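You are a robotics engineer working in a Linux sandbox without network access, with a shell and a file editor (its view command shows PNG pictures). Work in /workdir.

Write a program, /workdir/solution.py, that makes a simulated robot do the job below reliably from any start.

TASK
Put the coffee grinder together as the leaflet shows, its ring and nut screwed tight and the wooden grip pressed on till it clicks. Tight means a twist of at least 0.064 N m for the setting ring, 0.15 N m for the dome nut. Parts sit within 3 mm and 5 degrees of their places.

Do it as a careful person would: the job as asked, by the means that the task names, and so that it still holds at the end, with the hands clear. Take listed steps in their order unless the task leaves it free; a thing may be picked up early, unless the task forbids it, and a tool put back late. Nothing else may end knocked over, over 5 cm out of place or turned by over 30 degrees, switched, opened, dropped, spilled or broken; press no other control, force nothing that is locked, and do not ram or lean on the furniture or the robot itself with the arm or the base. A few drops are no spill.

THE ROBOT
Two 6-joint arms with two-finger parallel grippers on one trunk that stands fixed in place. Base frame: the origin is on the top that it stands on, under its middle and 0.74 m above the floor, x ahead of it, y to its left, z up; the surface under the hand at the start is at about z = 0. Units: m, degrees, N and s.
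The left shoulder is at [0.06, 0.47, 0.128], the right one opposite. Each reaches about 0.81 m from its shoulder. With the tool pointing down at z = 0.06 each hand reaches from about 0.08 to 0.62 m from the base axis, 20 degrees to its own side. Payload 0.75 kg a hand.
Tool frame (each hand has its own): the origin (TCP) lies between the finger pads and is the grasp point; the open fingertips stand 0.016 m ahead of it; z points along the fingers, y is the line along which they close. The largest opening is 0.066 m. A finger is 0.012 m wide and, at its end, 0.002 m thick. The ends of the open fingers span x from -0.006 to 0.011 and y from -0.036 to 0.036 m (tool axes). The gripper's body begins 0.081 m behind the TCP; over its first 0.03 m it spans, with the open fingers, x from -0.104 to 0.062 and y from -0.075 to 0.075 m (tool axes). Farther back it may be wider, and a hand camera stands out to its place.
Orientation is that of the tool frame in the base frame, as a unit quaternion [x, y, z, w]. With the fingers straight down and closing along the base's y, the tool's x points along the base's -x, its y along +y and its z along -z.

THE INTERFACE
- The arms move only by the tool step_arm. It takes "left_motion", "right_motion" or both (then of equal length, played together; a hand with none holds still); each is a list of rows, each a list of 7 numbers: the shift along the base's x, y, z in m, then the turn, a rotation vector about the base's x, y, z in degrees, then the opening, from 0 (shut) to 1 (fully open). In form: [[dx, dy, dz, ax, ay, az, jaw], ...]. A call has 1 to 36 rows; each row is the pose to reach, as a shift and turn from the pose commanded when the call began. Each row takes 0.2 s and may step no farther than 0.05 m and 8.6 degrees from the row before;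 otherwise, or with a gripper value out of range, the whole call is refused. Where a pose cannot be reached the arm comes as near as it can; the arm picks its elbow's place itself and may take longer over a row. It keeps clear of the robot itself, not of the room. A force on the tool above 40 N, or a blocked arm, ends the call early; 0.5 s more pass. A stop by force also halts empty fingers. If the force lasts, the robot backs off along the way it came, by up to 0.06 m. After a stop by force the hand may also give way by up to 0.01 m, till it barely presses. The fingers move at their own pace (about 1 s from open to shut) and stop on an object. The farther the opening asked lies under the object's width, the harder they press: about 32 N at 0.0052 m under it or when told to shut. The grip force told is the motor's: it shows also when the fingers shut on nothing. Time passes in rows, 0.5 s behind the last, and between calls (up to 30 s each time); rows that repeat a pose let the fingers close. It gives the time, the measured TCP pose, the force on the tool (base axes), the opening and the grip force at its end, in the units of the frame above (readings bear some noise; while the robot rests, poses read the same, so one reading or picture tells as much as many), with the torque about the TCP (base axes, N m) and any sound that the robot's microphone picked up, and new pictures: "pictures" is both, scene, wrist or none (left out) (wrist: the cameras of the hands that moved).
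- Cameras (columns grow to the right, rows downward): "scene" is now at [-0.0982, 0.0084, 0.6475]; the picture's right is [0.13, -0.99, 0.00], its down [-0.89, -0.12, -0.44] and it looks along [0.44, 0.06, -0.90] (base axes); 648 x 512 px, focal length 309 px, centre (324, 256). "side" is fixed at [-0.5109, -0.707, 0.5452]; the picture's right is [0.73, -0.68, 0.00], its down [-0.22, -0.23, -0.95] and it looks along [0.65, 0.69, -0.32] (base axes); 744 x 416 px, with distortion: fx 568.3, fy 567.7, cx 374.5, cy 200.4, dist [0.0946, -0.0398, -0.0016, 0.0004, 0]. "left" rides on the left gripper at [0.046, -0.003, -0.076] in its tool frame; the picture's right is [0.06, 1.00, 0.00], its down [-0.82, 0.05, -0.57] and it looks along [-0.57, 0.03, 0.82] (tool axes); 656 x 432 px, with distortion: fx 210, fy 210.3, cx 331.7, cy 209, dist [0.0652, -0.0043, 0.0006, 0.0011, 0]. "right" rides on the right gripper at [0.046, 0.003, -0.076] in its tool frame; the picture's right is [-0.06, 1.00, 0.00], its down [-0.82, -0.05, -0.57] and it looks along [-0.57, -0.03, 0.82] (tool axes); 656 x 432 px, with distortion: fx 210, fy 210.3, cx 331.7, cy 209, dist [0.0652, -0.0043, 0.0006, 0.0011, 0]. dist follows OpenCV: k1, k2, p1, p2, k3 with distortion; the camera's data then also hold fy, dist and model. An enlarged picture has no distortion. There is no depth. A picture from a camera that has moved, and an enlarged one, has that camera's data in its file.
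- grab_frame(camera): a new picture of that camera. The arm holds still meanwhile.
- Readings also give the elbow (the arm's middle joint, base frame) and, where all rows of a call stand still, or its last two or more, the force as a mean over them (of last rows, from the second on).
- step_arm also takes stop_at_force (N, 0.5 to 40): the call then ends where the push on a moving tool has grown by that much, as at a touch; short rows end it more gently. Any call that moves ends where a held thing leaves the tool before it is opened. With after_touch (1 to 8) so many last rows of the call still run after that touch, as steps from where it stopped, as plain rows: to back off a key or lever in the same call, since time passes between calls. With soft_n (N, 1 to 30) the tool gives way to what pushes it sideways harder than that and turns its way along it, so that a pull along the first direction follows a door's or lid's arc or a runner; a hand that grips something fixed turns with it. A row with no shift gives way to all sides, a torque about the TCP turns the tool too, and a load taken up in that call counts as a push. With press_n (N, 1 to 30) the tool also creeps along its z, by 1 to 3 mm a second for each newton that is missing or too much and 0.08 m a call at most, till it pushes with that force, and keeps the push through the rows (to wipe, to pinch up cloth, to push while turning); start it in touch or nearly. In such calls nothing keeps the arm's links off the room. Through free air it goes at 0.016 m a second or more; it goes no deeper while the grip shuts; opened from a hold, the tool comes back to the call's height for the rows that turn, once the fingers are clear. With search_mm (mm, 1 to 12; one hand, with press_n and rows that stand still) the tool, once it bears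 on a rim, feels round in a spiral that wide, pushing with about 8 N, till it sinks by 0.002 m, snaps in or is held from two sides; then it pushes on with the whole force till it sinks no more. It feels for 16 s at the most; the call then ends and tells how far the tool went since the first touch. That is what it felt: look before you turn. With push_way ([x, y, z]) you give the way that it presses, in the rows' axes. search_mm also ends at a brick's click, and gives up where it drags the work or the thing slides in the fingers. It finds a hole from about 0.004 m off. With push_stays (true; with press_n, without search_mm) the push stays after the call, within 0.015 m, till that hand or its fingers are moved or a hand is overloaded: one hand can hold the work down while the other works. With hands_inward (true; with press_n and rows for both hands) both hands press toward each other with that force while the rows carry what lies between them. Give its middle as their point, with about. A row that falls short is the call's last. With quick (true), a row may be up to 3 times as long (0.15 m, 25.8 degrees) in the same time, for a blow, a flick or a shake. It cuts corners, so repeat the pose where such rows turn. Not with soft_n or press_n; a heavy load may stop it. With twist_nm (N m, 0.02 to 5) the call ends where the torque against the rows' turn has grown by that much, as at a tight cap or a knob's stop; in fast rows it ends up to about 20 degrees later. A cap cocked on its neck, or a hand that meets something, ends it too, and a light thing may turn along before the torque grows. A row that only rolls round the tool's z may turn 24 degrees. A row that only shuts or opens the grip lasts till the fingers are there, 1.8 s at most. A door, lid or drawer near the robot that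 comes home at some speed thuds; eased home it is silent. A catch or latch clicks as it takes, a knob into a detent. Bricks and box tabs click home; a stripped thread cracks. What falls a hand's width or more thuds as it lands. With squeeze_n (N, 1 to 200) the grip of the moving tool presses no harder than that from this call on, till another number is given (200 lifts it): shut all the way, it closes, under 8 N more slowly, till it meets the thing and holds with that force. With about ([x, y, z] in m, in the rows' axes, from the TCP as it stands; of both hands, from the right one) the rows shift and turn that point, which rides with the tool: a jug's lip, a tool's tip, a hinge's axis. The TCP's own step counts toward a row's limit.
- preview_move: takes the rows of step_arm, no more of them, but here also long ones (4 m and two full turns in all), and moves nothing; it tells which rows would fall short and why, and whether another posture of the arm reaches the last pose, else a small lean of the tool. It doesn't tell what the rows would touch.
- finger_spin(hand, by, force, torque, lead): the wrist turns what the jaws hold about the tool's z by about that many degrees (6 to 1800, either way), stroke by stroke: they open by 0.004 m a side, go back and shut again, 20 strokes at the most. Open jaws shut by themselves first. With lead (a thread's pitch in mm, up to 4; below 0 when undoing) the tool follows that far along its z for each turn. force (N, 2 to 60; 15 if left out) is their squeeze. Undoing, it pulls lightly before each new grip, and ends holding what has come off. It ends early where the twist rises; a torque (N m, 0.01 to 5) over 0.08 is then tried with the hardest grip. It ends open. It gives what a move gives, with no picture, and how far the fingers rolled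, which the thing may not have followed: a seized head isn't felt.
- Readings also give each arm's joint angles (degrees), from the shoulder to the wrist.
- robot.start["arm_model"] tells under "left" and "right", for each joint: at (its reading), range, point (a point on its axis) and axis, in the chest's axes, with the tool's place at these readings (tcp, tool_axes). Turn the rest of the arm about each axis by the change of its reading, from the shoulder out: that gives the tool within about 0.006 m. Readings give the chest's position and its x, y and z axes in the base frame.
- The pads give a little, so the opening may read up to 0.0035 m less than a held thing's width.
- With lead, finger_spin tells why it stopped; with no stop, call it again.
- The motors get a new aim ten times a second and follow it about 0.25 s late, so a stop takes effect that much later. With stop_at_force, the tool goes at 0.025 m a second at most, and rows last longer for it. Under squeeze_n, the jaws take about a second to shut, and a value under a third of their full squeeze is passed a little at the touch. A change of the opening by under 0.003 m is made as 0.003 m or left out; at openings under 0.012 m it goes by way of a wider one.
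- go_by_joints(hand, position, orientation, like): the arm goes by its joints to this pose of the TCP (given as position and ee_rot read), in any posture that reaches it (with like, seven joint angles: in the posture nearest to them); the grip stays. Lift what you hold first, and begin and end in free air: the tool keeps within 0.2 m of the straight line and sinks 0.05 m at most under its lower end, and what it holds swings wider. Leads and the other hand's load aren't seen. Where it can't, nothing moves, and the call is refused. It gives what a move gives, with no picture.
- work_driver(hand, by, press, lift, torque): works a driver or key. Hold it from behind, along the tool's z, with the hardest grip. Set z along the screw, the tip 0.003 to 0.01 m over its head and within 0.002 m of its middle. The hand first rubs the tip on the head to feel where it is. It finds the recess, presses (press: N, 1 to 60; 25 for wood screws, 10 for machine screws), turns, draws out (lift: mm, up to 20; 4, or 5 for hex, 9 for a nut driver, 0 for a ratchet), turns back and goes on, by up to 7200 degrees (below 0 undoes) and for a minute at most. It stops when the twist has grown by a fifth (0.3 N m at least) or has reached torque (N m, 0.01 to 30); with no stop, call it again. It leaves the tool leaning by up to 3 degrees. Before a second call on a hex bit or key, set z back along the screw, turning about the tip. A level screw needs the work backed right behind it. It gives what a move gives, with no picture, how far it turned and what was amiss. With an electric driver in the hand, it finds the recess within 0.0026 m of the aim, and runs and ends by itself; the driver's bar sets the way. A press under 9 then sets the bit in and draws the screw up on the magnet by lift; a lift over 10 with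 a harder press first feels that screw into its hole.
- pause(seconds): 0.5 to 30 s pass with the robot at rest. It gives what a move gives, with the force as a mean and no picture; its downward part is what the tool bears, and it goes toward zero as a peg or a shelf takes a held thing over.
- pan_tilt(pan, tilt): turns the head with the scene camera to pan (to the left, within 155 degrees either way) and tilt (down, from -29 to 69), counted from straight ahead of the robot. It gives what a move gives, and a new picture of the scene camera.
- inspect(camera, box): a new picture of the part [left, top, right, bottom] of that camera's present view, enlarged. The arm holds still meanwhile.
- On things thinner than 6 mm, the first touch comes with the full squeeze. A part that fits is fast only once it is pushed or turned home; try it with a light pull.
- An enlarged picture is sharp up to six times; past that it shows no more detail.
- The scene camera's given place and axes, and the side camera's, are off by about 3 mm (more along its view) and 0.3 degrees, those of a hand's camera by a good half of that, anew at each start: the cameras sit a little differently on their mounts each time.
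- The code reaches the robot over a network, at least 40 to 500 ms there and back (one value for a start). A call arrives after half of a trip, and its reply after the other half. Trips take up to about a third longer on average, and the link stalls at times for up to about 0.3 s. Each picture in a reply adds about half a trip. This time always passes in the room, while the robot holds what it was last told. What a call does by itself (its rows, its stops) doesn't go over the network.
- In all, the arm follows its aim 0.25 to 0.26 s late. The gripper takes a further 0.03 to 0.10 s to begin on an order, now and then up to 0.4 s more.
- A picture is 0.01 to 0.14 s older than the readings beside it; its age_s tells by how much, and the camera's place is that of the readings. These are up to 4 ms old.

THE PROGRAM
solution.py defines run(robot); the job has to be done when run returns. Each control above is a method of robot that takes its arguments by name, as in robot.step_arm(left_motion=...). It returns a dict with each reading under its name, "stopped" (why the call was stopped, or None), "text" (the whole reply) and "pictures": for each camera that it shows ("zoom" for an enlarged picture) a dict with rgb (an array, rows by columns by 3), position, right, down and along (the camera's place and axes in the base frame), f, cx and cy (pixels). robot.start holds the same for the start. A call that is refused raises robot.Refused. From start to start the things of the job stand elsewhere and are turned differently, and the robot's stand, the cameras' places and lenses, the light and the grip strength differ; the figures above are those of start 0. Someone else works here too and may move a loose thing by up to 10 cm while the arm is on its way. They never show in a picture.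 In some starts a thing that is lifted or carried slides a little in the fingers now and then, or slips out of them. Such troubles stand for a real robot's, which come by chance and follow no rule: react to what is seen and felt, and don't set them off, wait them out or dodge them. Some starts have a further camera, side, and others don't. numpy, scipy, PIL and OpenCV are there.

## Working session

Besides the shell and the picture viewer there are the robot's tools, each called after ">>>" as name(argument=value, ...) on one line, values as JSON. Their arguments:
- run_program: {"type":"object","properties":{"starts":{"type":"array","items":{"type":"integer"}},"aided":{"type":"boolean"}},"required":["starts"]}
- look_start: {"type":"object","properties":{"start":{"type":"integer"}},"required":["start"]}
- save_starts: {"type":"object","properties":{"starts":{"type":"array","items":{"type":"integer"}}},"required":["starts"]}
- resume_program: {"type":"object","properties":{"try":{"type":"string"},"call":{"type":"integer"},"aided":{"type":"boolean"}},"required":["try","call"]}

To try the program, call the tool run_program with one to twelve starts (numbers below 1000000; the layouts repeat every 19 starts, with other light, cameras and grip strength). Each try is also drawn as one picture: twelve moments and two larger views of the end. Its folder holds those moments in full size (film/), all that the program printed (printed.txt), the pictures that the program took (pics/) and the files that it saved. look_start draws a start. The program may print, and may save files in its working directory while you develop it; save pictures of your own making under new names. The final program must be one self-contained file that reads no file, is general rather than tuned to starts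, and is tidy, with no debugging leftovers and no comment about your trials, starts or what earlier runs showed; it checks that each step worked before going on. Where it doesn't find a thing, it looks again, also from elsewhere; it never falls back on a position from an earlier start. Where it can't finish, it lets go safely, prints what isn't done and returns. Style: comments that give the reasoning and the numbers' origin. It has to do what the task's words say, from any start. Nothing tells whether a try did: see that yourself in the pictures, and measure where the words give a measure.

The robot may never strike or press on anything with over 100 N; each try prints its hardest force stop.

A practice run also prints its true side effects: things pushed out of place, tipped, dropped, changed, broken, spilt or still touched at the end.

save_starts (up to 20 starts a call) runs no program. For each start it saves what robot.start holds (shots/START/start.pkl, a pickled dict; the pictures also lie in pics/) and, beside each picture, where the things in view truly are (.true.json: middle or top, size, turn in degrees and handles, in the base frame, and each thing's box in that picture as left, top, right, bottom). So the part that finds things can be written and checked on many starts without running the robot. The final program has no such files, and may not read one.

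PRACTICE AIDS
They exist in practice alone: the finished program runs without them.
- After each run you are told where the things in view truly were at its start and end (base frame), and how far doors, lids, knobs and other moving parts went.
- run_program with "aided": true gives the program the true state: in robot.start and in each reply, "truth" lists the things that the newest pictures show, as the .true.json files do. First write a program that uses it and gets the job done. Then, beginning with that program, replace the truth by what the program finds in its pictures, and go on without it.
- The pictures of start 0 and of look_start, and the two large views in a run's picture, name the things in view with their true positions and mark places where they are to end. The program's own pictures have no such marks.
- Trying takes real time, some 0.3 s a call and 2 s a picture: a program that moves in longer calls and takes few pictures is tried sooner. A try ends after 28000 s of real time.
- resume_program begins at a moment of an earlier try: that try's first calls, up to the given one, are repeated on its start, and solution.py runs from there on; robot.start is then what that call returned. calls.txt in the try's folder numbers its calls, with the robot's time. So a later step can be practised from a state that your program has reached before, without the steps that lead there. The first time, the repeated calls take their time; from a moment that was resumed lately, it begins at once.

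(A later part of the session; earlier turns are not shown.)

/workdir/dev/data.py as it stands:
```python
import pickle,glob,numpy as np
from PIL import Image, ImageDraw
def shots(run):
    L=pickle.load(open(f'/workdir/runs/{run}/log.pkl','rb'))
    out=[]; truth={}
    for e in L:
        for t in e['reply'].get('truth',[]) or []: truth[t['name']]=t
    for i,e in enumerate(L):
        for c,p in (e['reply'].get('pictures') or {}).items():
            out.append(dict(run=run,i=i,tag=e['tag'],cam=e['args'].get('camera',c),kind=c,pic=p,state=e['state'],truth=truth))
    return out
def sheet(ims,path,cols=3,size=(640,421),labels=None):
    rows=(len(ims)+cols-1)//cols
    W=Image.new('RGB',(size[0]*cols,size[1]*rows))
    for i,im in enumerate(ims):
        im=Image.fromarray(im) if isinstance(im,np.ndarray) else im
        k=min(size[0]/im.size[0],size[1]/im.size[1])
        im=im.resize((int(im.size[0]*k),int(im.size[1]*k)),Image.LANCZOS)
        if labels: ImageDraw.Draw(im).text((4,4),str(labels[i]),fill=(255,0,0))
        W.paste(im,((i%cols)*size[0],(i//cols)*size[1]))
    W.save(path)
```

```bash
cd /workdir/runs/034_start127; cat ../../dev/lq.sh; grep -v "  move \|  >> " log.txt | cut -c1-170 | head -90; tail -8 log.txt | cut -c1-200
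```

```text
#!/bin/bash
# lq.sh RUN 'from' [lines]  : brief log without moves
awk -v p="$2" 'index($0,p){f=1} f' /workdir/runs/$1/log.txt | grep -v "  move \|checkpoint\|-- back_off\|-- put_down\|-- survey\|-- look_closely\|-- accept\|fit scene .* 0\.[6-9].* chi [0-9] sd [0-2]" | cut -c1-${W:-150} | head -${3:-40}
[1|0]   fit left fingers 0.90 chi 0 sd 0.0 d [-0.2 -0.8  3.5] [ 0.  -0.   0.1] f0001_1_l_fingers.jpg
[2|0]   fit right fingers 0.90 chi 0 sd 0.0 d [-0.7 -0.1 -0.7] [ 0.  -0.  -0.1] f0002_2_r_fingers.jpg
[2|0] ===== survey
[2|0] -- survey
[9|10]   fit scene grinder body 0.84 chi 0 sd 5.4 d [-0.1  1.   0.4] [ 0.1 -0.7 -1.2] f0009_3_s_body.jpg
[9|10]   fit scene grinder body 0.85 chi 0 sd 5.4 d [-0.1  0.9  0.1] [ 0.1 -0.8 -1.2] f0009_4_s_body.jpg
[9|10]   fit scene grinder body 0.85 chi 0 sd 5.4 d [-0.1  0.9  0.2] [0.1 0.6 1. ] f0009_5_s_body.jpg
[9|10]   fit scene grinder body 0.85 chi 0 sd 5.4 d [-0.1  1.   0.4] [0.1 0.6 1. ] f0009_6_s_body.jpg
[9|10]   fit scene grinder body 0.80 chi 0 sd 5.4 d [-0.   1.  -0.1] [ 0.1  0.  -0. ] f0009_7_s_body.jpg
[9|10]   fit scene grinder body 0.81 chi 0 sd 5.4 d [-0.   1.  -0.1] [0.1 0.  0. ] f0009_8_s_body.jpg
[9|10] -- accept
[9|10]    accept grinder body 0.85 184 tilt 0
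[10|10]   fit scene grinder body 0.83 chi 0 sd 5.4 d [ 0.2  1.3 -1.4] [-0.1  0.7  1. ] f0010_9_s_body.jpg
[10|10] grinder body: believed [329.5 199.3   0. ] yaw 118.6 lean 0.0 | true(10) [327. 197.   0.] yaw 119.0 tilt 0 top 0.098
[11|10]   fit scene parts board 0.79 chi 1 sd 3.6 d [ 0.8 -3.1  2.8] [0.1 0.1 0.2] f0011_0_s_board.jpg
[11|10]   fit scene parts board 0.78 chi 5 sd 3.5 d [-0.9  6.5 -3.6] [-0.   0.1  0.3] f0011_1_s_board.jpg
[11|10]   fit scene parts board 0.78 chi 1 sd 3.5 d [ 0.2  3.3 -1.5] [0.  0.1 0.2] f0011_2_s_board.jpg
[11|10]   fit scene parts board 0.62 chi 1 sd 3.5 d [ 0.2  3.3 -1.5] [0.  0.1 0.2] f0011_3_s_board.jpg
[11|10] -- accept
[11|10]    accept parts board 0.79 79 tilt 0
[12|10]   fit scene parts board 0.78 chi 2 sd 3.6 d [ 0.9 -3.   3. ] [0.1 0.1 0.2] f0012_4_s_board.jpg
[12|10] parts board: believed [247.2   1.7  -0.1] yaw -96.6 lean 0.0
[13|10]   fit scene copper hopper 0.79 chi 0 sd 3.5 d [-0.2 -0.6 -0.4] [ 0.  -0.9 -1.4] f0013_5_s_hopper.jpg
[13|10]   fit scene copper hopper 0.79 chi 1 sd 3.5 d [ 0.2  0.8 -1.1] [0.  3.3 5.4] f0013_6_s_hopper.jpg
[13|10]   fit scene copper hopper 0.79 chi 9 sd 3.5 d [ 0.2  0.8 -1.1] [ -0.   -9.4 -15.1] f0013_7_s_hopper.jpg
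[13|10] -- accept
[13|10]    accept copper hopper 0.79 164 tilt 0
[14|10]   fit scene copper hopper 0.79 chi 1 sd 3.5 d [ 0.1  0.8 -1. ] [0.  3.3 5.5] f0014_8_s_hopper.jpg
[14|10] copper hopper: believed [344.1 562.1   0. ] yaw 106.9 lean 0.0 | true(14) [343. 559.   0.] yaw 107.0 tilt 0 top 0.06
[15|10]   fit scene grounds drawer 0.81 chi 0 sd 3.2 d [-0.1 -0.3 -0.1] [0.  1.  1.8] f0015_9_s_drawer.jpg
[15|10]   fit scene grounds drawer 0.81 chi 2 sd 3.1 d [ 2.6 -0.3  0. ] [ 0.  -2.6 -4.2] f0015_0_s_drawer.jpg
[15|10] -- accept
[15|10]    accept grounds drawer 0.81 138 tilt 0
[16|10]   fit scene grounds drawer 0.81 chi 2 sd 3.1 d [ 2.7 -0.4 -0.1] [ 0.  -2.7 -4.2] f0016_1_s_drawer.jpg
[16|10] grounds drawer: believed [107.7 322.2   0. ] yaw 95.7 lean 0.0 | true(16) [107. 320.   0.] yaw 96.0 tilt 0 top 0.04
[17|10]   fit scene burr shaft 0.81 chi 0 sd 2.1 d [ 0.2 -0.6  0.3] [0.  0.2 0.3] f0017_2_s_shaft.jpg
[17|10] -- accept
[17|10]    accept burr shaft 1.01 59 tilt 0
[18|10]   fit scene burr shaft 0.81 chi 0 sd 2.1 d [ 0.2 -0.6  0.3] [0.  0.  0.1] f0018_3_s_shaft.jpg
[18|10] burr shaft: believed [324.5 -32.    8. ] yaw -96.7 lean 0.0 | true(18) [324. -34.   8.] yaw -97.0 tilt 0 top 0.142
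[19|10]   fit scene star washer 0.67 chi 0 sd 1.7 d [ 0.1 -0.3  0.2] [ 0.  -0.  -0.1] f0019_4_s_washer.jpg
[19|10] -- accept
[19|10]    accept star washer 0.87 23 tilt 0
[20|10]   fit scene star washer 0.67 chi 0 sd 1.7 d [ 0.1 -0.3  0.2] [-0.  -0.  -0.1] f0020_5_s_washer.jpg
[20|10] star washer: believed [270.7  29.6  17.9] yaw -96.5 lean 0.0 | true(20) [271.  28.  18.] yaw -97.0 tilt 0 top 0.022
[21|10]   fit scene crank 0.87 chi 1 sd 4.2 d [-1.2  1.1 -0.9] [ 0.1 -1.  -1.7] f0021_6_s_crank.jpg
[21|10]   fit scene crank 0.87 chi 3 sd 4.1 d [ 3.8 -4.5  2.4] [0.1 2.2 3.5] f0021_7_s_crank.jpg
[21|10]   fit scene crank 0.87 chi 2 sd 4.2 d [-3.7 -3.2  1.7] [ 0.1 -2.2 -3.5] f0021_8_s_crank.jpg
[21|10] -- accept
[21|10]    accept crank 0.87 81 tilt 0
[22|10]   fit scene crank 0.88 chi 3 sd 4.1 d [ 3.8 -4.5  2.5] [0.1 2.2 3.5] f0022_9_s_crank.jpg
[22|10] crank: believed [507.9  14.6   0.1] yaw -167.6 lean 0.0 | true(22) [507.8  13.4   0. ] yaw -167.0 tilt 0 top 0.025
[26|10]   fit scene wooden grip 0.89 chi 0 sd 2.9 d [-0.1  0.2 -0.7] [-0.  -0.8 -1.4] f0026_0_s_grip.jpg
[26|10]   fit scene wooden grip 0.90 chi 9 sd 2.9 d [ 6.3 -5.4  2.5] [-0.  -0.8 -1.4] f0026_1_s_grip.jpg
[26|10] -- accept
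[26|10]    accept wooden grip 0.9 28 tilt 0
[27|10]   fit scene wooden grip 0.90 chi 9 sd 2.9 d [ 6.3 -5.4  2.5] [-0.  -0.6 -1.1] f0027_2_s_grip.jpg
[27|10] wooden grip: believed [ 289.4 -171.9    0.1] yaw 1.1 lean 0.0 | true(27) [ 291. -174.    0.] yaw 72.0 tilt 0 top 0.036
[29|10]   fit scene dome nut 0.89 chi 0 sd 2.9 d [ 0.1  0.2 -0.1] [-0.  -1.1 -1.6] f0029_3_s_nut.jpg
[29|10]   fit scene dome nut 0.89 chi 5 sd 2.9 d [ 4.  -4.9  2.9] [-0.  -1.  -1.7] f0029_4_s_nut.jpg
[29|10] -- accept
[29|10]    accept dome nut 0.89 49 tilt 0
[30|10]   fit scene dome nut 0.89 chi 5 sd 2.9 d [ 4.  -4.8  2.9] [-0.  -0.1 -0.1] f0030_5_s_nut.jpg
[30|10] dome nut: believed [ 297.1 -117.9    0. ] yaw 0.0 lean 0.0 | true(30) [ 299. -120.    0.] yaw -27.0 tilt 0 top 0.019
[31|10]   fit scene setting ring 0.80 chi 0 sd 2.9 d [ 0.2  0.1 -0.1] [-0. -0. -0.] f0031_6_s_ring.jpg
[31|10]   fit scene setting ring 0.77 chi 17 sd 2.9 d [-7.6 -8.9  5.2] [ 0.  -0.3 -0.5] f0031_7_s_ring.jpg
[31|10] -- accept
[31|10]    accept setting ring 0.8 46 tilt 0
[32|10]   fit scene setting ring 0.79 chi 0 sd 2.9 d [ 0.2  0.1 -0.1] [-0.  -0.3 -0.5] f0032_8_s_ring.jpg
[32|10] setting ring: believed [272.  384.3   0. ] yaw 0.6 lean 0.0 | true(32) [272. 381.   0.] yaw -62.0 tilt 0 top 0.013
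[33|10]   fit scene spacer 0.91 chi 0 sd 3.0 d [-0.   0.1 -0. ] [ 0.  -0.1 -0.2] f0033_9_s_spacer.jpg
[33|10]   fit scene spacer 0.92 chi 3 sd 3.0 d [-3.1 -3.9  2.5] [ 0.  -0.1 -0.1] f0033_0_s_spacer.jpg
[33|10] -- accept
[33|10]    accept spacer 0.92 56 tilt 0
[34|10]   fit scene spacer 0.89 chi 3 sd 3.0 d [-3.1 -3.9  2.5] [0.  0.4 0.6] f0034_1_s_spacer.jpg
[34|10] spacer: believed [100. 249.   0.] yaw -0.7 lean 0.0 | true(34) [101. 246.   0.] yaw -158.0 tilt 0 top 0.013
[35|10]   fit scene spring 0.81 chi 0 sd 2.8 d [-0.2  0.2 -0.1] [-0.   1.1  1.7] f0035_2_s_spring.jpg
[35|10]   fit scene spring 0.81 chi 1 sd 2.8 d [-0.3 -1.8  1.1] [-0.   1.1  1.7] f0035_3_s_spring.jpg
[35|10] -- accept
[35|10]    accept spring 0.81 17 tilt 0
[36|10]   fit scene spring 0.85 chi 0 sd 2.8 d [-0.2  0.2 -0.1] [-0.   0.3  0.5] f0036_4_s_spring.jpg
[36|10] spring: believed [477.3 203.5  -0. ] yaw -0.6 lean 0.0 | true(36) [478. 202.   0.] yaw 36.0 tilt 0 top 0.024
[43|10] -- calibrate left hand
[45|25]   fit left grinder body 0.90 chi 9 sd 20.0 d [12.2  6.   8.6] [-1.4 -2.1  7.6] f0045_5_l_body.jpg
[47|29]   fit left grinder body 0.92 chi 1 sd 1.4 d [ 0.6 -0.6 -0.6] [0.2 0.  0.1] f0047_6_l_body.jpg
[50|36]   fit left grinder body 0.91 chi 0 sd 0.8 d [-0.  -0.2 -0.3] [ 0.1  0.  -0. ] f0050_7_l_body.jpg
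[50|36] -- calibrate right hand
[55|54]   fit right parts board 0.83 chi 1 sd 20.3 d [ -9.8 -11.6 -11. ] [ 2.9 -0.4 -0.5] f0055_8_r_board.jpg
[57|58]   fit right parts board 0.74 chi 2 sd 1.4 d [-0.8  0.   1.6] [-0.9  0.1 -0.7] f0057_9_r_board.jpg
[58|58]   fit right parts board 0.54 chi 1 sd 1.4 d [-0.7  0.2  1.9] [-0.9 -0.1 -0.8] f0058_0_r_board.jpg
    ~~~~~~^^^^^^
  File "solution.py", line 2665, in g
    try: r = f(*a, **k)
             ~^^^^^^^^^
  File "solution.py", line 1884, in survey
    raise Missing(f'the {" and the ".join(map(str, missing))} cannot be found')
<run_path>.Missing: the ring burr cannot be found
```

```bash
cd /workdir/dev; cat src/75_find.py
```

```text
# ---------------------------------------------------------------------------------------------
# Finding things. Colour tells where a part may be, and its outline in an enlarged picture decides.
# ---------------------------------------------------------------------------------------------

# Warmth, greenness and brightness from the logarithms of red, green and blue. Counted from the
# table's own, they hardly change with the light or the camera.
TONES = np.array([[1, 0, -1], [-0.5, 1, -0.5], [1 / 3, 1 / 3, 1 / 3]], np.float32)
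# In the order of the search: each part's tones, and the radius (mm) of a patch that has them.
LOOKS = {BODY: (0.57, -0.13, -0.75, 45), BOARD: (0.39, -0.05, 0.03, 50), HOPPER: (0.87, -0.14, -1.24, 36), DRAWER: (0.61, -0.04, -0.39, 28),
         SHAFT: (0.25, -0.06, -0.5, 8), WASHER: (0.1, -0.12, 0.09, 9), CRANK: (0.04, -0.08, -0.82, 8), BURR: (0.1, -0.04, -0.67, 20),
         GRIP: (0.46, -0.03, -0.02, 12), NUT: (0.88, 0.16, -0.48, 10), RING: (1.0, 0.13, -0.6, 12), SPACER: (0.0, 0.02, -1.4, 6),
         SPRING: (0.02, -0.08, -0.22, 7)}
ON_BOARD = {SHAFT: (0.025, 0.08, 0.008), WASHER: (-0.03, 0.02, 0.018)}  # in its socket, and on its peg
PITCH = 0.003
GROUND = np.stack(np.meshgrid(np.arange(-0.06, 0.72, PITCH), np.arange(-0.81, 0.81, PITCH), indexing='ij'), axis=-1)
# Shares of an outline that count as a find from afar, and at a pinch for a big thing. By chance up to 0.45 of it is
# found, and up to 0.75 on print or on a thing of similar shape.
SURE, LIKELY = 0.78, 0.55


def corners_of(blocks):
    around = np.array([(np.cos(angle), np.sin(angle), z) for angle in rad(np.arange(22.5, 360, 45)) for z in (-1, 1)])
    radius = blocks[:, None, 6:] * (1, 1, 0)
    return blocks[:, None, :3] + (blocks[:, None, 3:6] - radius) * np.sign(around) + radius * around * 1.1


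class Overview:
    """A camera's whole view, with its colours counted from the table's."""

    def __init__(self, cell, arm):
        self.cell, self.arm, self.picture = cell, arm, cell.picture(arm)
        self.back = inv(cell.eye(arm, self.picture)(cell.belief.values))
        self.reached = np.min([norm(GROUND - each.shoulder[:2], axis=-1) for each in cell.arms], axis=0) < 0.66
        self.robot = self.mask(corners_of(ROBOT_BLOCKS))
        for each in cell.arms:
            if each is arm:
                self.robot |= self.mask(apply(arm.tool(), fingers(arm.width()).corners).reshape(2, -1, 3))
            else:
                q = each.joints()
                limbs = [each.shoulder, each.links(q)[0], apply(each.tool(q), (0, 0, -HAND)), apply(each.tool(q), GRIP_POINT)]
                self.robot |= self.mask(corners_of(np.array([(*p, 0.04, 0.04, 0.04, 0.04) for p in pair])).reshape(-1, 3) for pair in zip(limbs, limbs[1:]))
        tones = np.log(self.picture.rgb + np.float32(8)) @ TONES.T
        middle = self.reached & (self.on_plane(~self.robot, 0) > 0.9) & (np.abs(GROUND - (0.25, 0)) < (0.25, 0.4)).all(axis=-1)
        samples = self.on_plane(tones, 0)[middle]
        self.tones = tones - np.median(samples[samples[:, 1] > np.median(samples[:, 1])], axis=0)
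        self.bare = (np.abs(self.tones) < (0.25, 0.06, 0.7)).all(axis=-1)

    def mask(self, clouds):
        """The pixels within the outlines of some clouds of points."""
        mask = np.zeros(self.picture.size[::-1], np.uint8)
        for cloud in clouds:
            seen = apply(self.back, cloud)
            if np.any(seen[:, 2] > 0.01):
                cv2.fillConvexPoly(mask, cv2.convexHull(self.picture.pixels(seen[seen[:, 2] > 0.01]).round().astype(np.int32)), 1)
        return mask > 0

    def known(self, *but):
        clouds = [apply(self.cell.frame_of(part), corners_of(part.blocks)) for part in self.cell.things() if part not in but]
        return self.robot | self.mask(np.concatenate(clouds) if clouds else [])

    def on_plane(self, image, height, ground=GROUND):
        """An image as it falls on the ground's grid, lifted to a height."""
        pixels = self.picture.pixels(apply(self.back, np.dstack([ground, np.full(ground.shape[:2], height)])))
        return cv2.remap(image.astype(np.float32), pixels.astype(np.float32), None, cv2.INTER_LINEAR)

    def spots(self, part, count):
        """The likeliest places of a part: patches that nothing else explains, with free table around
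        them. Colour only ranks them, since metal may glare."""
        *tone, core = LOOKS[part]
        height = min(part.height * 0.6, 0.025) if part is not BODY else 0.06
        known = cv2.dilate(self.known(BOARD).astype(np.uint8), np.ones((3, 3))) > 0
        if BOARD in self.cell.things():
            board = self.known() & ~known
            known |= board.any() and board & (np.abs(self.tones - np.median(self.tones[board], axis=0)) < (0.15, 0.06, 0.25)).all(axis=-1)
        tones, odd = self.on_plane(self.tones * ~known[..., None], height), 1 - self.on_plane(self.bare | known, height)
        misfit = np.sum(((cv2.GaussianBlur(tones, (0, 0), core * MM / PITCH / 2) - tone) / (0.15, 0.05, 0.3)) ** 2, axis=-1)
        inner, outer = (2 * int(radius * MM / PITCH) + 1 for radius in (1.5 * core + 3, 2 * core + 12))
        around = (cv2.blur(odd, (outer, outer)) * outer ** 2 - cv2.blur(odd, (inner, inner)) * inner ** 2) / (outer ** 2 - inner ** 2)
        merit = (cv2.GaussianBlur(odd, (0, 0), core * MM / PITCH / 2) - around - np.minimum(misfit, 12) / 24) * self.reached
        spots = []
        while len(spots) < count and merit.max() > 0.03:
            spots.append(np.r_[GROUND[np.unravel_index(merit.argmax(), merit.shape)], height])
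            merit[norm(GROUND - spots[-1][:2], axis=-1) < 2 * core * MM + 0.01] = 0
        return spots

    def clutter(self):
        """Blocks for all else that stands on the table. A thing is taken to be as tall as the picture
        allows, up to the height of the leaflets."""
        other = cv2.morphologyEx((~self.bare & ~self.known()).astype(np.uint8), cv2.MORPH_OPEN, np.ones((7, 7)))
        ground, heights = GROUND[3::7, 3::7], np.arange(0, 0.265, 0.02)
        solid = np.cumprod([self.on_plane(~other.astype(bool), height, ground) < 0.5 for height in heights], axis=0)
        blocks = []
        for row, tops in zip(ground, solid.sum(axis=0)):
            for top, run in itertools.groupby(zip(np.ceil(tops / 2) * 0.04, row), key=lambda item: item[0]):
                places = [place for _, place in run]
                if top:
                    blocks.append((*np.mean(places, axis=0), top / 2, 3.5 * PITCH, 3.5 * PITCH * len(places), top / 2, 0))
        return np.array(blocks).reshape(-1, 7)


Guess = collections.namedtuple('Guess', 'evidence share part frame doubt fitted')
ASLANT = spread([4, 4, 5], [8, 8, 6])


def standing(cell, part, place, axes):
    """The pose of a part that rests with its middle over a place, and the doubt of that pose.
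    On the board or across its edge it may lie higher, and aslant. On its side it may be rolled any way."""
    frame = resting(part, place * (1, 1, 0), axes)
    rolled = spread(0, [0, 0, 45 * (part.repeats > 1 and not is_upright(frame))], axes)
    if BOARD in cell.things() and block_distance(apply(inv(cell.frame_of(BOARD)) @ frame, part.hull) * (1, 1, 0), BOARD.blocks[:1]).min() < MM:
        return shifted(frame, UP * 0.008), ASLANT + rolled
    return frame, spread([3, 3, 0.3], [0.15, 0.15, 6]) if is_upright(frame) else spread([3, 3, 1], [3, 3, 6]) + rolled


def home(cell, part):
    """A special pose that a lost part may have, and its doubt: on its seat if it was last over that, or its own on the board."""
    if part in cell.upset and part in PARTS[2:] and {*PARTS[:PARTS.index(part)]} <= {BODY, *cell.mounted()} and BODY not in cell.lost:
        seat = seat_of(cell, part, 0, 2 * MM)[:3, 3]
        if norm((cell.upset[part][:3, 3] - seat)[:2]) < 0.04:
            return pose(seat, rz(yaw_of(cell.upset[part]))), spread([1.5, 1.5, 3], [3, 3, 15])
    if part in ON_BOARD and BOARD in cell.things():
        return cell.frame_of(BOARD) @ pose(ON_BOARD[part]), spread([1.5, 1.5, 0.3], [0.7, 0.7, 15])
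    return None


def try_out(cell, arm, picture, part, frame, doubt):
    """Each edge that is found adds to the evidence for a pose, and each missing one takes from it.
    The share of the outline that is found counts for less if the part is mostly hidden."""
    cell.note(part, frame, doubt)
    score, fitted = cell.fit(arm, picture, part, least=np.inf)
    points, shown = cell.in_sight(arm, picture, part)
    cell.lost.add(part)
    return Guess(points * (score - LIKELY), score * min(1, 2 * shown), part, frame, doubt, fitted)


def inside_another(cell, part, frame):
    core = apply(frame, part.shape.middle + 0.6 * (part.hull - part.shape.middle))
    return any(np.mean(block_distance(apply(inv(cell.frame_of(other)), core), other.blocks[1:5] if other is BOARD else other.blocks) < 0) > 0.2
               for other in cell.things())


def guess_home(cell, arm, part):
    """With no search there are fewer chance fits, so a smaller share will do."""
    expected = home(cell, part)
    picture = expected and cell.picture(arm, apply(expected[0], part.hull), 0.01)
    guess = picture and try_out(cell, arm, picture, part, *expected)
    return guess and guess._replace(share=guess.share + 0.2)


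def guess_near(cell, arm, part, spot):
    """The best pose near a spot for each way in which the part may rest."""
    stances = part.stances if part in cell.upset else part.stances[:1]
    radii = [0.008 + 0.3 * norm(np.ptp(part.hull @ stance.T, axis=0)[:2]) for stance in stances]
    picture = cell.picture(arm, spot[None], part.shape.reach + max(radii))
    if picture is None:
        return []
    eye, guesses = cell.eye(arm, picture)(cell.belief.values), []

    def on_ray(point, axes):
        ray, height = point - eye[:3, 3], apply(standing(cell, part, spot, axes)[0], part.shape.middle)[2]
        return standing(cell, part, eye[:3, 3] + ray * (height - eye[2, 3]) / ray[2], axes)

    for stance, radius in zip(stances, radii):
        repeats = part.repeats if abs(stance[2, 2]) > 0.99 else 1
        yaws = np.arange(0, 2 * np.pi / repeats, min(rad(15), 0.008 / part.shape.reach)) if repeats else [0]
        found = [eye @ frame for _, frame in search(picture, part.shape, [inv(eye) @ on_ray(spot, rz(yaw) @ stance)[0] for yaw in yaws], radius)]
        poses = [on_ray(apply(frame, part.shape.middle), rz(turn) @ frame[:3, :3])
                 for frame in found[:3 if repeats else 2] for turn in (0, np.pi)[:1 + (repeats == 1)]]
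        for frame, _ in poses[:2]:
            # A long part slopes where one end lies on the board's edge, on a rail or on another part.
            if is_upright(frame) and (part is CRANK and frame[2, 3] > 0.005 or part in (CRANK, DRAWER) and part in cell.upset and arm):
                across = frame[:3, int(part is CRANK)]
                poses += [(nudged(frame, np.r_[0, 0, 0.005, across * slope], apply(frame, part.shape.middle)), ASLANT) for slope in rad([-12, 12])]
        tried = [try_out(cell, arm, picture, part, *each) for each in poses if not inside_another(cell, part, each[0])]
        guesses += sorted((guess for guess in tried if not inside_another(cell, part, guess.fitted)), key=lambda guess: guess.evidence)[-1:]
    return sorted(guesses, key=lambda guess: -guess.evidence)


def guess_again(cell, arm, guess):
    """Tries a guess from another side, where a chance fit or the wrong way up doesn't hold."""
    picture = cell.picture(arm, apply(guess.fitted, guess.part.hull), 0.01)
    again = try_out(cell, arm, picture, guess.part, guess.fitted, guess.doubt) if picture else guess._replace(share=0)
    return again._replace(share=(guess.share + again.share) / 2)


def accept(cell, arm, guess):
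    part = guess.part
    cell.note(part, guess.frame, guess.doubt)
    if part is BODY and BODY in cell.upset and cell.upset[BODY][:3, 0] @ guess.frame[:3, 0] < 0:
        turn_round(cell, BODY)
    if not cell.look(arm, part, least=0.35):
        cell.lost.add(part)
    elif guess.frame[2, 3] > 0.05 and (cell.frame_of(part) - seat_of(cell, part, 0))[2, 3] < 2.5 * MM:
        cell.hand_over(part, BODY, spread(0, 0))


def in_clutter(cell, guess):
    """Whether a guess lies at something much bigger than its part, whose print and edges give chance fits."""
    middle, radius = apply(guess.fitted, guess.part.shape.middle) * (1, 1, 0), 2 * guess.part.shape.reach + 0.01
    around = np.array([middle + rz(yaw) @ (radius, 0, 0.01) for yaw in YAWS])
    return len(cell.clutter) > 0 and bool(np.mean(block_distance(around, cell.clutter) < MM) > 0.3)


def look_for_lost(view):
    """Notes the parts that are plainly seen; these leave fewer places for the others. How a small part has
    fallen can't be told from afar. Gives the places that call for a closer look, the likeliest first."""
    cell, arm, hints = view.cell, view.arm, []
    for (count, for_big), part in itertools.product(((3, 0.7), (7, LIKELY)), LOOKS):
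        if part not in cell.lost:
            continue
        big = part in (BODY, BOARD)
        least = for_big if big else np.inf if part in cell.upset else SURE
        near = (guess for spot in view.spots(part, count) for guess in guess_near(cell, arm, part, spot)[:1])
        guesses = []
        for guess in filter(None, itertools.chain([guess_home(cell, arm, part)], near)):
            guesses.append(guess)
            if guess.share > max(least, SURE):
                break
        guesses.sort(key=lambda guess: -guess.share)
        if guesses and guesses[0].share > least:
            accept(cell, arm, guesses[0])
        elif not big and count > 3:
            hints += [(guess.share - in_clutter(cell, guess), part, apply(guess.fitted, part.shape.middle)) for guess in guesses[:4]]
            hints += [(1, part, apply(home(cell, part)[0], part.shape.middle))] if home(cell, part) else []
            hints += [(LIKELY, part, np.r_[cell.upset[part][:2, 3], 0.01])] if part in cell.upset else []
    return [hint[1:] for hint in sorted(hints, key=lambda hint: -hint[0])]


def close_views(cell, place):
    """Brings a hand's camera to where it sees a place from near by and aslant, and then to another side of it."""
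    marks, options = place + 0.015 * np.array([(1, 0, 0), (-1, 0, 0), (0, 1, 0), (0, -1, 0)]), []
    backs = {thing: inv(cell.frame_of(thing)) for thing in cell.things()}
    for arm, height, facing, lean in itertools.product(cell.arms, (0.07, 0.14, 0.22), YAWS, rad([0, 30])):
        frame = hand_at(place + rz(facing) @ (-0.7 * height, 0, height), facing, lean)
        cost = burden(cell, arm, [frame, shifted(frame, -UP * 0.02)], WIDEST)
        if cost < np.inf and not arm.load:
            hidden = [thing.shape.hides(apply(back @ frame, CAMERA_PLACE[arm.name]), apply(back, marks)) for thing, back in backs.items()]
            options.append((cost + 12 * height - lean + 4 * np.mean(np.any(hidden, axis=0)), facing, arm, frame))
    while options:
        _, facing, arm, frame = min(options, key=lambda option: option[0])
        make_way(cell, arm)
        arm.travel(frame, WIDEST)
        yield arm
        options = [(option[0] + (option[2] is not arm), *option[1:]) for option in options if np.cos(option[1] - facing) < 0.3]


def look_closely(cell, place):
    """Notes the lost part that is at a place, if there is one. At a draw it is taken to be on its foot,
    the more so if no hand has had it yet."""
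    def merit(guess):
        return guess.share - guess.part.shows - 0.2 * in_clutter(cell, guess)

    views, guesses = close_views(cell, place), []
    arm = next(views, None)
    for part in sorted(cell.lost - {BODY, BOARD}, key=PARTS.index) if arm else ():
        if home(cell, part) and norm((home(cell, part)[0][:3, 3] - place)[:2]) < 0.02:
            guesses.append(guess_home(cell, arm, part))
        if place[2] < 0.08:
            guesses += guess_near(cell, arm, part, place)
    guesses = [guess for guess in guesses if guess and merit(guess) > -0.08]
    if guesses:
        arm = next(views, arm)
        best = max((guess_again(cell, arm, guess) for guess in guesses),
                   key=lambda guess: merit(guess) + (0.05 if guess.part in cell.handled else 0.2) * is_upright(guess.frame))
        if merit(best) > 0:
            accept(cell, arm, best)


def turn_round(cell, thing):
    cell.belief.derive(thing, lambda values: values[thing] @ pose(axes=rz(np.pi)))


def tell_front(cell):
    """The body's outline is nearly the same from the front and from behind. Colour tells them apart:
    the opening shows the black base plate, where the back wall is as brown as the corners."""
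    def views():
        yield None
        options = []
        for arm, side, skew, lean in itertools.product(cell.arms, (1, -1), rad([0, 25, -25, 50, -50]), rad([15, 0, 30, -15])):
            facing = side * np.pi / 2 + skew
            frame = cell.frame_of(BODY) @ hand_at(rz(facing) @ (-0.11, 0, 0.13), facing, lean)
            options.append((burden(cell, arm, [frame, shifted(frame, -UP * 0.015)], WIDEST) + abs(skew), arm, frame))
        for cost, arm, frame in sorted(options, key=lambda option: option[0])[:6:2]:
            if cost < np.inf:
                make_way(cell, arm)
                arm.travel(frame, WIDEST)
                see_body(cell, arm)
                yield arm

    for arm in views():
        body, eye = cell.frame_of(BODY), cell.eye(arm)(cell.belief.values)
        toward = unit(apply(inv(body), eye[:3, 3]) - (0, 0, 0.02))
        side = np.sign(toward[1])
        points = np.array([(x, side * 48.5, z) for x in (-38, 38, -12, -6, 0, 6, 12) for z in (17, 20, 23)]) * MM
        hidden = np.any([shape.hides(inv(frame)[:3, 3], apply(inv(frame) @ inv(eye) @ body, points))
                         for shape, frame in cell.in_front(BODY, eye, None) + [(BODY.shape, inv(eye) @ body)]], axis=0)
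        picture = abs(toward[1]) > 0.3 and not hidden[6:].any() and not hidden[:6].all() and cell.picture(arm, apply(body, points), 0.01)
        if picture:
            pixels = picture.pixels(apply(inv(eye) @ body, points))
            warmth = cv2.remap(np.log(cv2.blur(picture.rgb, (5, 5)) + np.float32(8)) @ TONES[0], pixels[None].astype(np.float32), None, cv2.INTER_LINEAR)[0]
            colder = np.median(warmth[:6][~hidden[:6]]) - np.median(warmth[6:])
            if not 0.12 < colder < 0.25:
                return turn_round(cell, BODY) if (colder > 0.2) != (side < 0) else None
    raise Trouble("the body's front cannot be seen")


def calibrate(cell, arm):
    """Looks at the nearest big thing from three sides, which tells the errors of the wrist's joints.
    From afar that thing may have been taken for standing the other way round."""
    thing = min({BODY, BOARD} - cell.lost, key=lambda part: norm(cell.frame_of(part)[:3, 3] - arm.shoulder) - 0.2 * (part is BODY))
    place = cell.frame_of(thing)[:3, 3]
    heading = bearing(place - arm.shoulder)

    def is_seen():
        for least in (0.75, 0.75, 0.6, 0.6):
            if cell.look(arm, thing, least):
                return True
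            turn_round(cell, thing)
        return False

    seen = []
    for facing, lean in rad([(0, 25), (90, 0), (-90, 0)]):
        frames = [hand_at(place - rz(heading) @ (back, 0, 0) + UP * 0.17, heading + facing, lean) for back in np.arange(0, 0.2, 0.02)]
        frames = [frame for frame in frames if burden(cell, arm, [frame, shifted(frame, -UP * 0.02)], WIDEST) < 1]
        if frames:
            make_way(cell, arm)
            arm.travel(frames[0], WIDEST)
            seen.append(is_seen())
    if seen and not any(seen):
        cell.lose(thing)
        raise Trouble(f'the {thing} is not where it was')
    arm.calibrated = True


def vantage_points(cell):
    """Places from which the hands' cameras see behind things."""
    for (heading, turn), arm in itertools.product(((20, 90), (55, -90), (40, 0), (0, 60), (70, 0), (65, 90)), cell.arms):
        heading = arm.side * rad(heading)
        frame = hand_at(arm.shoulder + rz(heading) @ (0.4, 0, 0.13), heading + arm.side * rad(turn))
        if not arm.load and burden(cell, arm, [frame, shifted(frame, -UP * 0.02)], WIDEST) < 2:
            yield arm, frame


def still_there(view, part):
    """A part that the head can't see well is taken to be where it was; a hand looks before it takes it."""
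    cell, least = view.cell, 0.6 if part in (BODY, BOARD) else 0.4
    cell.belief.loosen(part, spread([1, 1, 0], [0, 0, 1]), part.shape.middle)
    hull = apply(cell.frame_of(part), part.hull)
    outline = view.mask([hull])
    picture = np.sum(outline & ~view.robot) > outline.sum() / 2 and cell.picture(None, hull, 0.008)
    return not picture or cell.in_sight(None, picture, part)[1] < 0.5 or cell.fit(None, picture, part, least)[0] >= least


def survey(cell):
    """Checks that all loose things are where they were, and looks for those that are missing: with the
    head, then from near by at each likely place, then from one vantage point after another."""
    make_way(cell)
    cell.head = Picture(cell.call('pan_tilt', pan=14, tilt=58)['pictures']['scene']).pose  # the whole table is in view
    view = Overview(cell, None)
    for part in cell.things():
        if cell.carriers[part] is None and not still_there(view, part):
            cell.lose(part)
    if CRANK in cell.mounted() and BODY not in cell.lost:
        with contextlib.suppress(Trouble):
            see_crank(cell, None)
    hints, tour, looked_at = look_for_lost(view), vantage_points(cell), []
    while True:
        cell.clutter = view.clutter()
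        for arm in cell.arms:
            if not arm.calibrated and {BODY, BOARD} - cell.lost:
                calibrate(cell, arm)
        missing = cell.lost - {BOARD}
        if not missing:
            return
        hints = [(part, place) for part, place in hints if part in missing and all(norm(place - other) > 0.015 for other in looked_at)]
        if hints and len(looked_at) < 20:
            looked_at.append(hints[0][1])
            with contextlib.suppress(Trouble):
                look_closely(cell, looked_at[-1])
            continue
        arm, frame = next(tour, (None, None))
        if not arm:
            raise Missing(f'the {" and the ".join(map(str, missing))} cannot be found')
        make_way(cell, arm)
        arm.travel(frame, WIDEST)
        hints = look_for_lost(Overview(cell, arm))
```

```bash
cd /workdir/runs/034_start127; grep -n "burr\|place\|TROUBLE\|again" log.txt | grep -v shaft | cut -c1-170 | head -50; ls | head -5; ls pics | head; cd ../../dev; cat sh.py
```

```text
105:[64|66]    place [ 80. 833.  12.] {ring burr}
109:[68|80]    place [ 209. -266.   12.] {ring burr}
113:[72|95]    place [ 399. -371.   12.] {ring burr}
116:[75|105]    place [281. 832.  12.] {ring burr}
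121:[92|123]    place [236.  40.  19.] {ring burr}
125:[97|142]    place [ 76. 244.  11.] {ring burr}
129:[102|163]    place [ 98. 234.  11.] {ring burr}
132:[104|167]    place [153. 161.  12.] {ring burr}
137:[121|186]    place [304.  36.  20.] {ring burr}
141:[126|203]    place [ 488. -180.   12.] {ring burr}
145:[131|220]    place [ 367. -362.   12.] {ring burr}
148:[134|226]    place [ 191. -230.   12.] {ring burr}
153:[151|252]    place [ 221. -210.   12.] {ring burr}
156:[153|260]    place [471. -73.  12.] {ring burr}
159:[156|268]    place [487. 321.  12.] {ring burr}
164:[173|286]    place [624. 417.   3.] {ring burr}
166:[173|286]    place [ 437. -450.   12.] {ring burr}
169:[176|296]    place [655. 486.   3.] {ring burr}
171:[176|296]    place [739. 594.  11.] {ring burr}
175:[191|311]    place [248. 239.  12.] {ring burr}
183:[239|371] TROUBLE the ring burr cannot be found
200:[265|384]    place [ 83. 832.  12.] {ring burr}
203:[267|393]    place [324. 832.  12.] {ring burr}
206:[269|398]    place [ 209. -266.   12.] {ring burr}
210:[273|412]    place [ 399. -371.   12.] {ring burr}
215:[291|433]    place [239.  40.  20.] {ring burr}
219:[296|452]    place [ 98. 233.  11.] {ring burr}
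223:[301|471]    place [157. 157.  12.] {ring burr}
228:[318|490]    place [ 487. -180.   12.] {ring burr}
231:[320|497]    place [ 191. -230.   12.] {ring burr}
234:[323|505]    place [ 374. -380.   12.] {ring burr}
237:[325|510]    place [ 110. -727.    8.] {ring burr}
241:[339|527]    place [ 222. -210.   12.] {ring burr}
244:[341|535]    place [165.  98.  11.] {ring burr}
247:[343|539]    place [486. 321.  12.] {ring burr}
252:[360|555]    place [625. 405.  11.] {ring burr}
254:[360|555]    place [ 436. -460.   12.] {ring burr}
257:[363|565]    place [692. 552.  12.] {ring burr}
259:[363|565]    place [749. 614.   3.] {ring burr}
263:[378|581]    place [245. 237.  12.] {ring burr}
266:[381|590]    place [100. 170.  12.] {ring burr}
274:[428|646] TROUBLE the ring burr cannot be found
280:    cell = dev_main(robot, last='ring burr in')
292:<run_path>.Missing: the ring burr cannot be found
calls.txt
f0001_1_l_fingers.jpg
f0002_2_r_fingers.jpg
f0009_3_s_body.jpg
f0009_4_s_body.jpg
000_left.json
000_left.png
000_right.json
000_right.png
000_scene.json
000_scene.png
000_side.json
000_side.png
001_zoom.json
001_zoom.png
import sys,glob
from PIL import Image
from data import sheet
# sh.py run pattern...  -> pics/a.png
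run=sorted(glob.glob('/workdir/runs/'+sys.argv[1]+'*'))[0]; F=[]
for p in sys.argv[2:]: F+=sorted(glob.glob(run+'/'+p+'*.jpg'),key=lambda f:f.split('/')[-1][1:])
cols=3 if len(F)<=6 else 4; size=(600,410) if cols==3 else (460,310)
sheet([Image.open(f) for f in F],'/workdir/pics/a.png',min(cols,len(F)),size,[f.split('/')[-1] for f in F])
```

View /workdir/runs/034_start127/film.png

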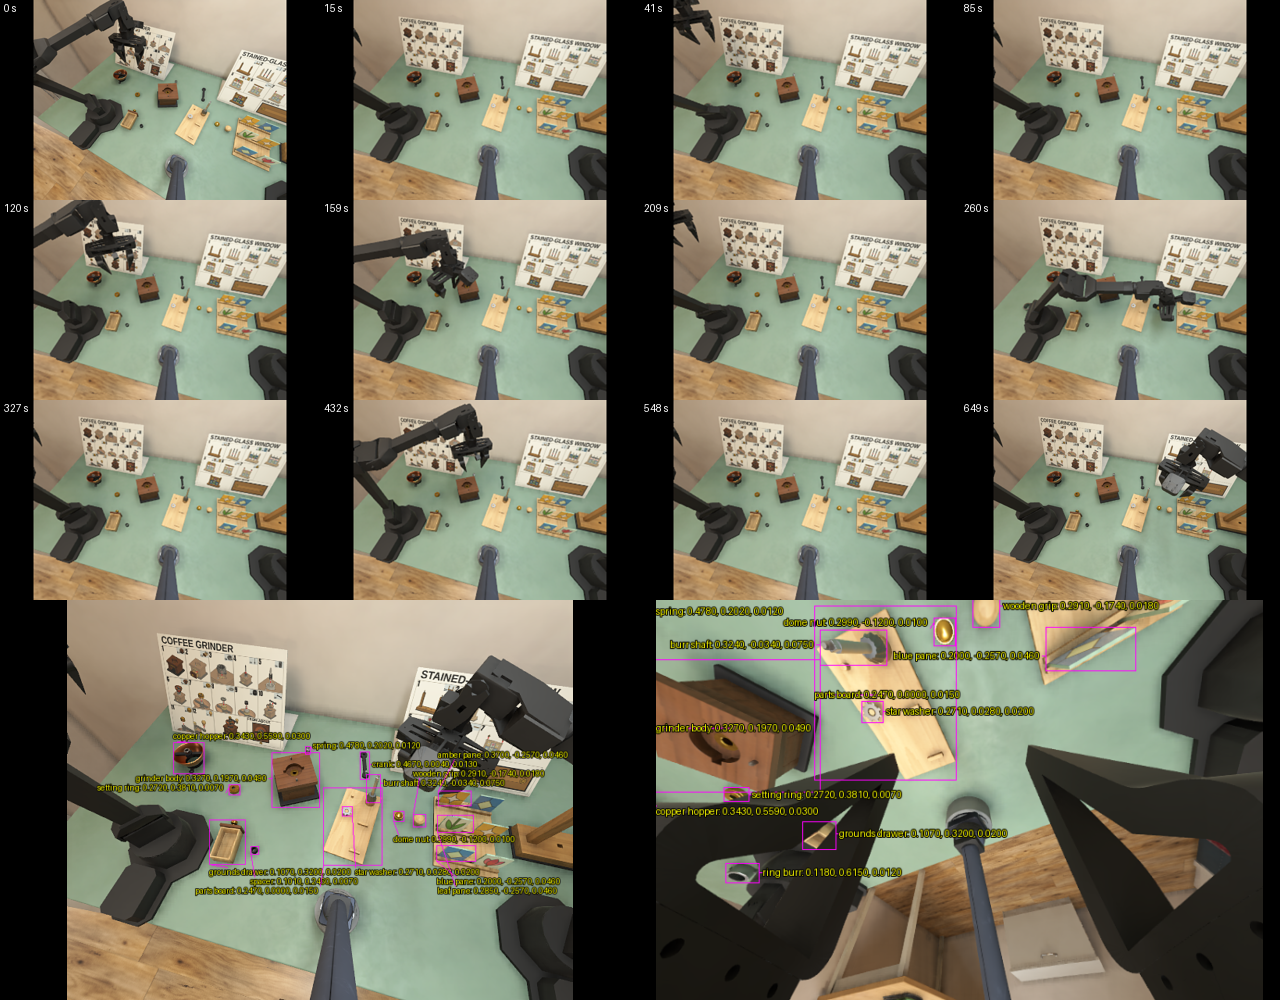

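```bash
cd /workdir/runs/034_start127; sed -n 100,183p log.txt | grep -v "look_closely\|place" | cut -c1-120 | head -50; grep -n "grab_frame" calls.txt | head -20; ls pics | grep -v zoom | grep png | tr '\n' ' '; grep -n "ring burr\|place" ../033_start108/log.txt | head -12 | cut -c1-150
```

```text
[61|66]   move r n=25 at [245.7   2.9 169.1] miss [ 0.2  0.5 -0.8] [ 0.1 -0.1 -0.2] F [2.5, 6.1, 3.4] w 66.0
[62|66]   fit right parts board 0.71 chi 1 sd 0.8 d [-0.4  0.6  0.5] [-0.1 -0.1 -0.1] f0062_2_r_board.jpg
[63|66]   fit right parts board 0.57 chi 1 sd 0.8 d [-0.4  0.6  0.4] [-0.1 -0.  -0.1] f0063_3_r_board.jpg
[64|66]   fit right parts board 0.72 chi 1 sd 0.8 d [-0.4  0.7  0.5] [-0.1 -0.1 -0.1] f0064_4_r_board.jpg
[66|75]   move r n=29 at [ 228.1 -679.1  300.4] miss [0.8 0.9 1. ] [-0.2  0.1 -0.1] F [3.1, -3.0, 2.2] w 66.0
[67|80]   move l n=18 at [123.9 808.8  82.8] miss [1.  0.5 0.7] [ 0.2 -0.3 -0. ] F [1.4, 1.6, 0.4] w 66.0
[69|85]   move l n=18 at [247.1 676.9 297.4] miss [-0.   0.7 -2.2] [-0.3  0.6  0.1] F [0.2, -0.5, -3.1] w 66.0
[71|95]   move r n=34 at [ 294.3 -315.2  152.6] miss [0.3 0.1 0.6] [ 0.2 -0.4  0.1] F [1.9, 1.1, 1.0] w 66.0
[74|105]   move r n=34 at [ 312.3 -322.7  151.9] miss [-1.6 -0.4 -0. ] [0.1 0.  0.1] F [0.8, 2.9, -0.1] w 66.0
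[77|112]   move r n=19 at [ 225.8 -680.8  300.5] miss [-1.5 -0.8  1.1] [-0.  -0.1 -0.2] F [0.2, -3.2, 3.0] w 66.0
[78|115]   move l n=10 at [256.4 788.3  82.3] miss [ 0.2 -1.5  0.2] [-0.1  0.  -0.2] F [-0.7, 0.5, -0.5] w 66.0
[81|123]   move l n=27 at [290.3 142.8 257.1] miss [ 0.9  0.4 -0.9] [ 0.1  0.1 -0. ] F [-0.3, 0.9, -1.4] w 66.0
[94|131]   move l n=20 at [247.9 677.3 299.5] miss [ 0.6  0.9 -0. ] [ 0.2 -0.2  0.1] F [1.6, 1.3, 2.0] w 66.0
[96|142]   move r n=34 at [236.7  -8.5  88.3] miss [ 0.4  0.3 -1. ] [-0.2 -0.1  0.1] F [2.2, 4.2, -0.4] w 66.0
[99|154]   move r n=34 at [ 227.3 -679.   299.5] miss [-0.   1.   0.1] [-0.1  0.  -0.3] F [0.0, 0.2, 0.5] w 66.0
[101|163]   move l n=37 at [119.5 218.7  82.3] miss [ 0.7 -1.   1. ] [-0.  -0.4  0.2] F [1.5, -1.1, 0.5] w 66.0
[103|167]   move l n=10 at [140.6 258.7  79.9] miss [ 0.3  0.6 -1.3] [ 0.3 -0.2  0.1] F [0.7, -0.7, -1.1] w 66.0
[105|171]   move l n=10 at [152.8 209.6  82.7] miss [ 0.  -0.1  0.8] [ 0.   0.  -0.1] F [0.9, -2.0, 1.6] w 66.0
[108|179]   move l n=30 at [247.  677.5 300.2] miss [-0.3  1.1  0.7] [0.2 0.1 0.1] F [1.9, 2.3, 2.9] w 66.0
[110|186]   move r n=22 at [ 290.  -141.4  257. ] miss [ 0.5  0.9 -1. ] [0.1 0.  0.2] F [1.4, 0.6, -0.1] w 66.0
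[123|196]   move r n=22 at [ 225.7 -680.5  299.6] miss [-1.6 -0.5  0.2] [-0.1 -0.2 -0.2] F [-0.5, 0.0, -0.4] w 66.0
[125|203]   move l n=25 at [302.7  84.9  88.4] miss [-1.6 -0.5 -1.8] [ 0.2  0.4 -0.1] F [1.2, -1.2, 0.6] w 66.0
[128|211]   move l n=25 at [246.7 674.3 304.1] miss [-0.7 -2.2  4.7] [ 0.9 -0.7  0.1] F [0.0, -0.1, 1.7] w 66.0
[130|220]   move r n=28 at [ 401.5 -129.7  151. ] miss [-1.9  1.1 -1. ] [0.1 0.5 0.1] F [1.3, 2.8, 1.4] w 66.0
[133|226]   move r n=19 at [ 268.3 -361.7  151.7] miss [-0.4  0.4 -0.2] [-0.   0.4 -0.2] F [1.8, 2.9, 0.0] w 66.0
[136|235]   move r n=28 at [ 191.5 -329.4  151.6] miss [ 0.4 -1.2 -0.4] [-0.3 -0.6 -0.3] F [-0.6, -0.3, 0.1] w 66.0
[139|248]   move r n=29 at [ 226.2 -680.1  299. ] miss [-1.  -0.1 -0.4] [-0.   0.3 -0.1] F [0.6, -0.7, 1.0] w 66.0
[140|252]   move l n=18 at [367.8 213.9 257.2] miss [ 1.4  1.  -0.8] [0.1 0.  0.2] F [-1.2, 2.5, -2.7] w 66.0
[152|260]   move l n=16 at [ 221.  -159.3   77.9] miss [-0.2  1.1 -4.2] [0.4 0.2 0.1] F [1.2, -5.6, 1.6] w 66.0
[155|268]   move l n=29 at [471.8 -23.3  80.1] miss [ 0.7  0.7 -1.7] [ 0.1 -0.1  0.1] F [4.3, -3.1, 0.3] w 66.0
[157|273]   move l n=16 at [399.2 369.7 149.7] miss [-2.4 -0.2 -2.2] [ 0.1  0.4 -0.1] F [-2.5, -0.1, -1.5] w 66.0
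[160|279]   move l n=20 at [247.1 675.7 302.1] miss [-0.2 -0.7  2.6] [ 0.3 -0.1 -0.1] F [-1.2, -1.4, -1.3] w 66.0
[162|286]   move r n=19 at [ 365.9 -211.9  257.8] miss [-0.5  0.9 -0.2] [0.1 0.  0.1] F [4.0, 3.9, 5.1] w 66.0
[175|296]   move r n=26 at [ 387.7 -364.4  151.8] miss [ 0.   0.4 -0.2] [ 0.3 -0.1 -0.2] F [0.9, -0.9, 0.6] w 66.0
[178|305]   move r n=19 at [ 226.2 -678.6  298.7] miss [-1.   1.3 -0.6] [0.2 0.3 0.1] F [-3.0, 2.7, -3.6] w 66.0
[180|311]   move l n=23 at [197.2  96.2 258.1] miss [0.4 2.1 0.1] [ 0.1  0.2 -0.1] F [-1.7, 4.3, -4.2] w 66.0
[193|320]   move l n=21 at [246.8 289.4  81.7] miss [-0.9  1.5 -0.3] [-0.   0.   0.3] F [-0.9, 1.7, -0.8] w 66.0
[196|327]   move l n=24 at [247.4 677.9 299.9] miss [0.1 1.5 0.4] [ 0.2 -0.2 -0.1] F [-2.7, -1.2, -2.6] w 66.0
[198|334]   move r n=25 at [197.  -92.4 257.3] miss [ 0.1  1.7 -0.7] [-0.2 -0.   0.1] F [1.1, 1.4, -0.5] w 66.0
[211|344]   move r n=23 at [ 225.6 -679.4  299.4] miss [-1.7  0.7 -0. ] [-0.5  0.1 -0.1] F [-2.0, 0.4, -1.5] w 66.0
[213|352]   move l n=29 at [227.5 107.3 257.3] miss [-1.5 -0.3 -0.7] [0.2 0.1 0.1] F [-1.0, 4.8, -2.6] w 66.0
[226|362]   move l n=29 at [250.4 679.9 296.8] miss [ 3.2  3.7 -2.9] [-0.6  0.2 -0.1] F [0.7, 1.7, 1.0] w 66.0
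[228|371]   move r n=31 at [ 228.2 -107.7  257.7] miss [-0.8 -0.3 -0.3] [0.  0.1 0.1] F [-0.1, -0.6, -0.8] w 66.0
[239|371] TROUBLE the ring burr cannot be found
8:8 9.7 s grab_frame
82:82 122.8 s grab_frame
111:111 185.9 s grab_frame
141:141 252.4 s grab_frame
163:163 285.6 s grab_frame
181:181 311.1 s grab_frame
199:199 334.5 s grab_frame
214:214 351.8 s grab_frame
229:229 371.0 s grab_frame
243:243 383.9 s grab_frame
281:281 433.5 s grab_frame
308:308 490.4 s grab_frame
329:329 527.5 s grab_frame
350:350 555.2 s grab_frame
368:368 581.4 s grab_frame
388:388 609.1 s grab_frame
403:403 626.4 s grab_frame
418:418 646.1 s grab_frame
000_left.png 000_right.png 000_scene.png 000_side.png 008_scene.png 009_scene.png 098_left.png 133_right.png 168_left.png 192_right.png 212_left.png 231_right.png 247_left.png 263_right.png 276_scene.png 277_scene.png 317_left.png 346_right.png 368_left.png 390_right.png 409_left.png 429_right.png 445_left.png 461_right.png 114:[65|69]    place [ -2. 828.  12.] {ring burr}
118:[69|83]    place [ 42. 829.  12.] {ring burr}
121:[71|86]    place [311. 828.  12.] {ring burr}
124:[73|90]    place [254. 800.  12.] {ring burr}
127:[79|101]   fit left ring burr 0.75 chi 1 sd 3.2 d [-0.1  0.9 -1.1] [-0.1  2.2 -2.8] f0079_4_l_burr.jpg
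128:[79|101]   fit left ring burr 0.68 chi 1 sd 3.2 d [-0.1  0.9 -1.1] [-0.1  0.1  0.2] f0079_5_l_burr.jpg
129:[79|101]   fit left ring burr 0.70 chi 1 sd 3.2 d [-0.5  2.  -0.5] [-0.1  0.5 -0.4] f0079_6_l_burr.jpg
130:[82|101]   fit left ring burr 0.75 chi 1 sd 3.2 d [ 0.   0.9 -1. ] [-0.1  2.2 -2.8] f0082_7_l_burr.jpg
131:[82|101]   fit left ring burr 0.69 chi 1 sd 3.2 d [-0.1  0.9 -1.2] [-0.1  0.3 -0.1] f0082_8_l_burr.jpg
132:[82|101]   fit left ring burr 0.72 chi 1 sd 3.2 d [-0.3  2.  -0.4] [-0.1 -0.4  0.9] f0082_9_l_burr.jpg
133:[88|101]   fit left ring burr 0.76 chi 1 sd 3.2 d [-0.3  0.7 -1. ] [-0.1  2.2 -2.9] f0088_0_l_burr.jpg
134:[88|101]   fit left ring burr 0.70 chi 1 sd 3.2 d [-0.5  0.7 -1.2] [-0.1 -0.5  1. ] f0088_1_l_burr.jpg
```

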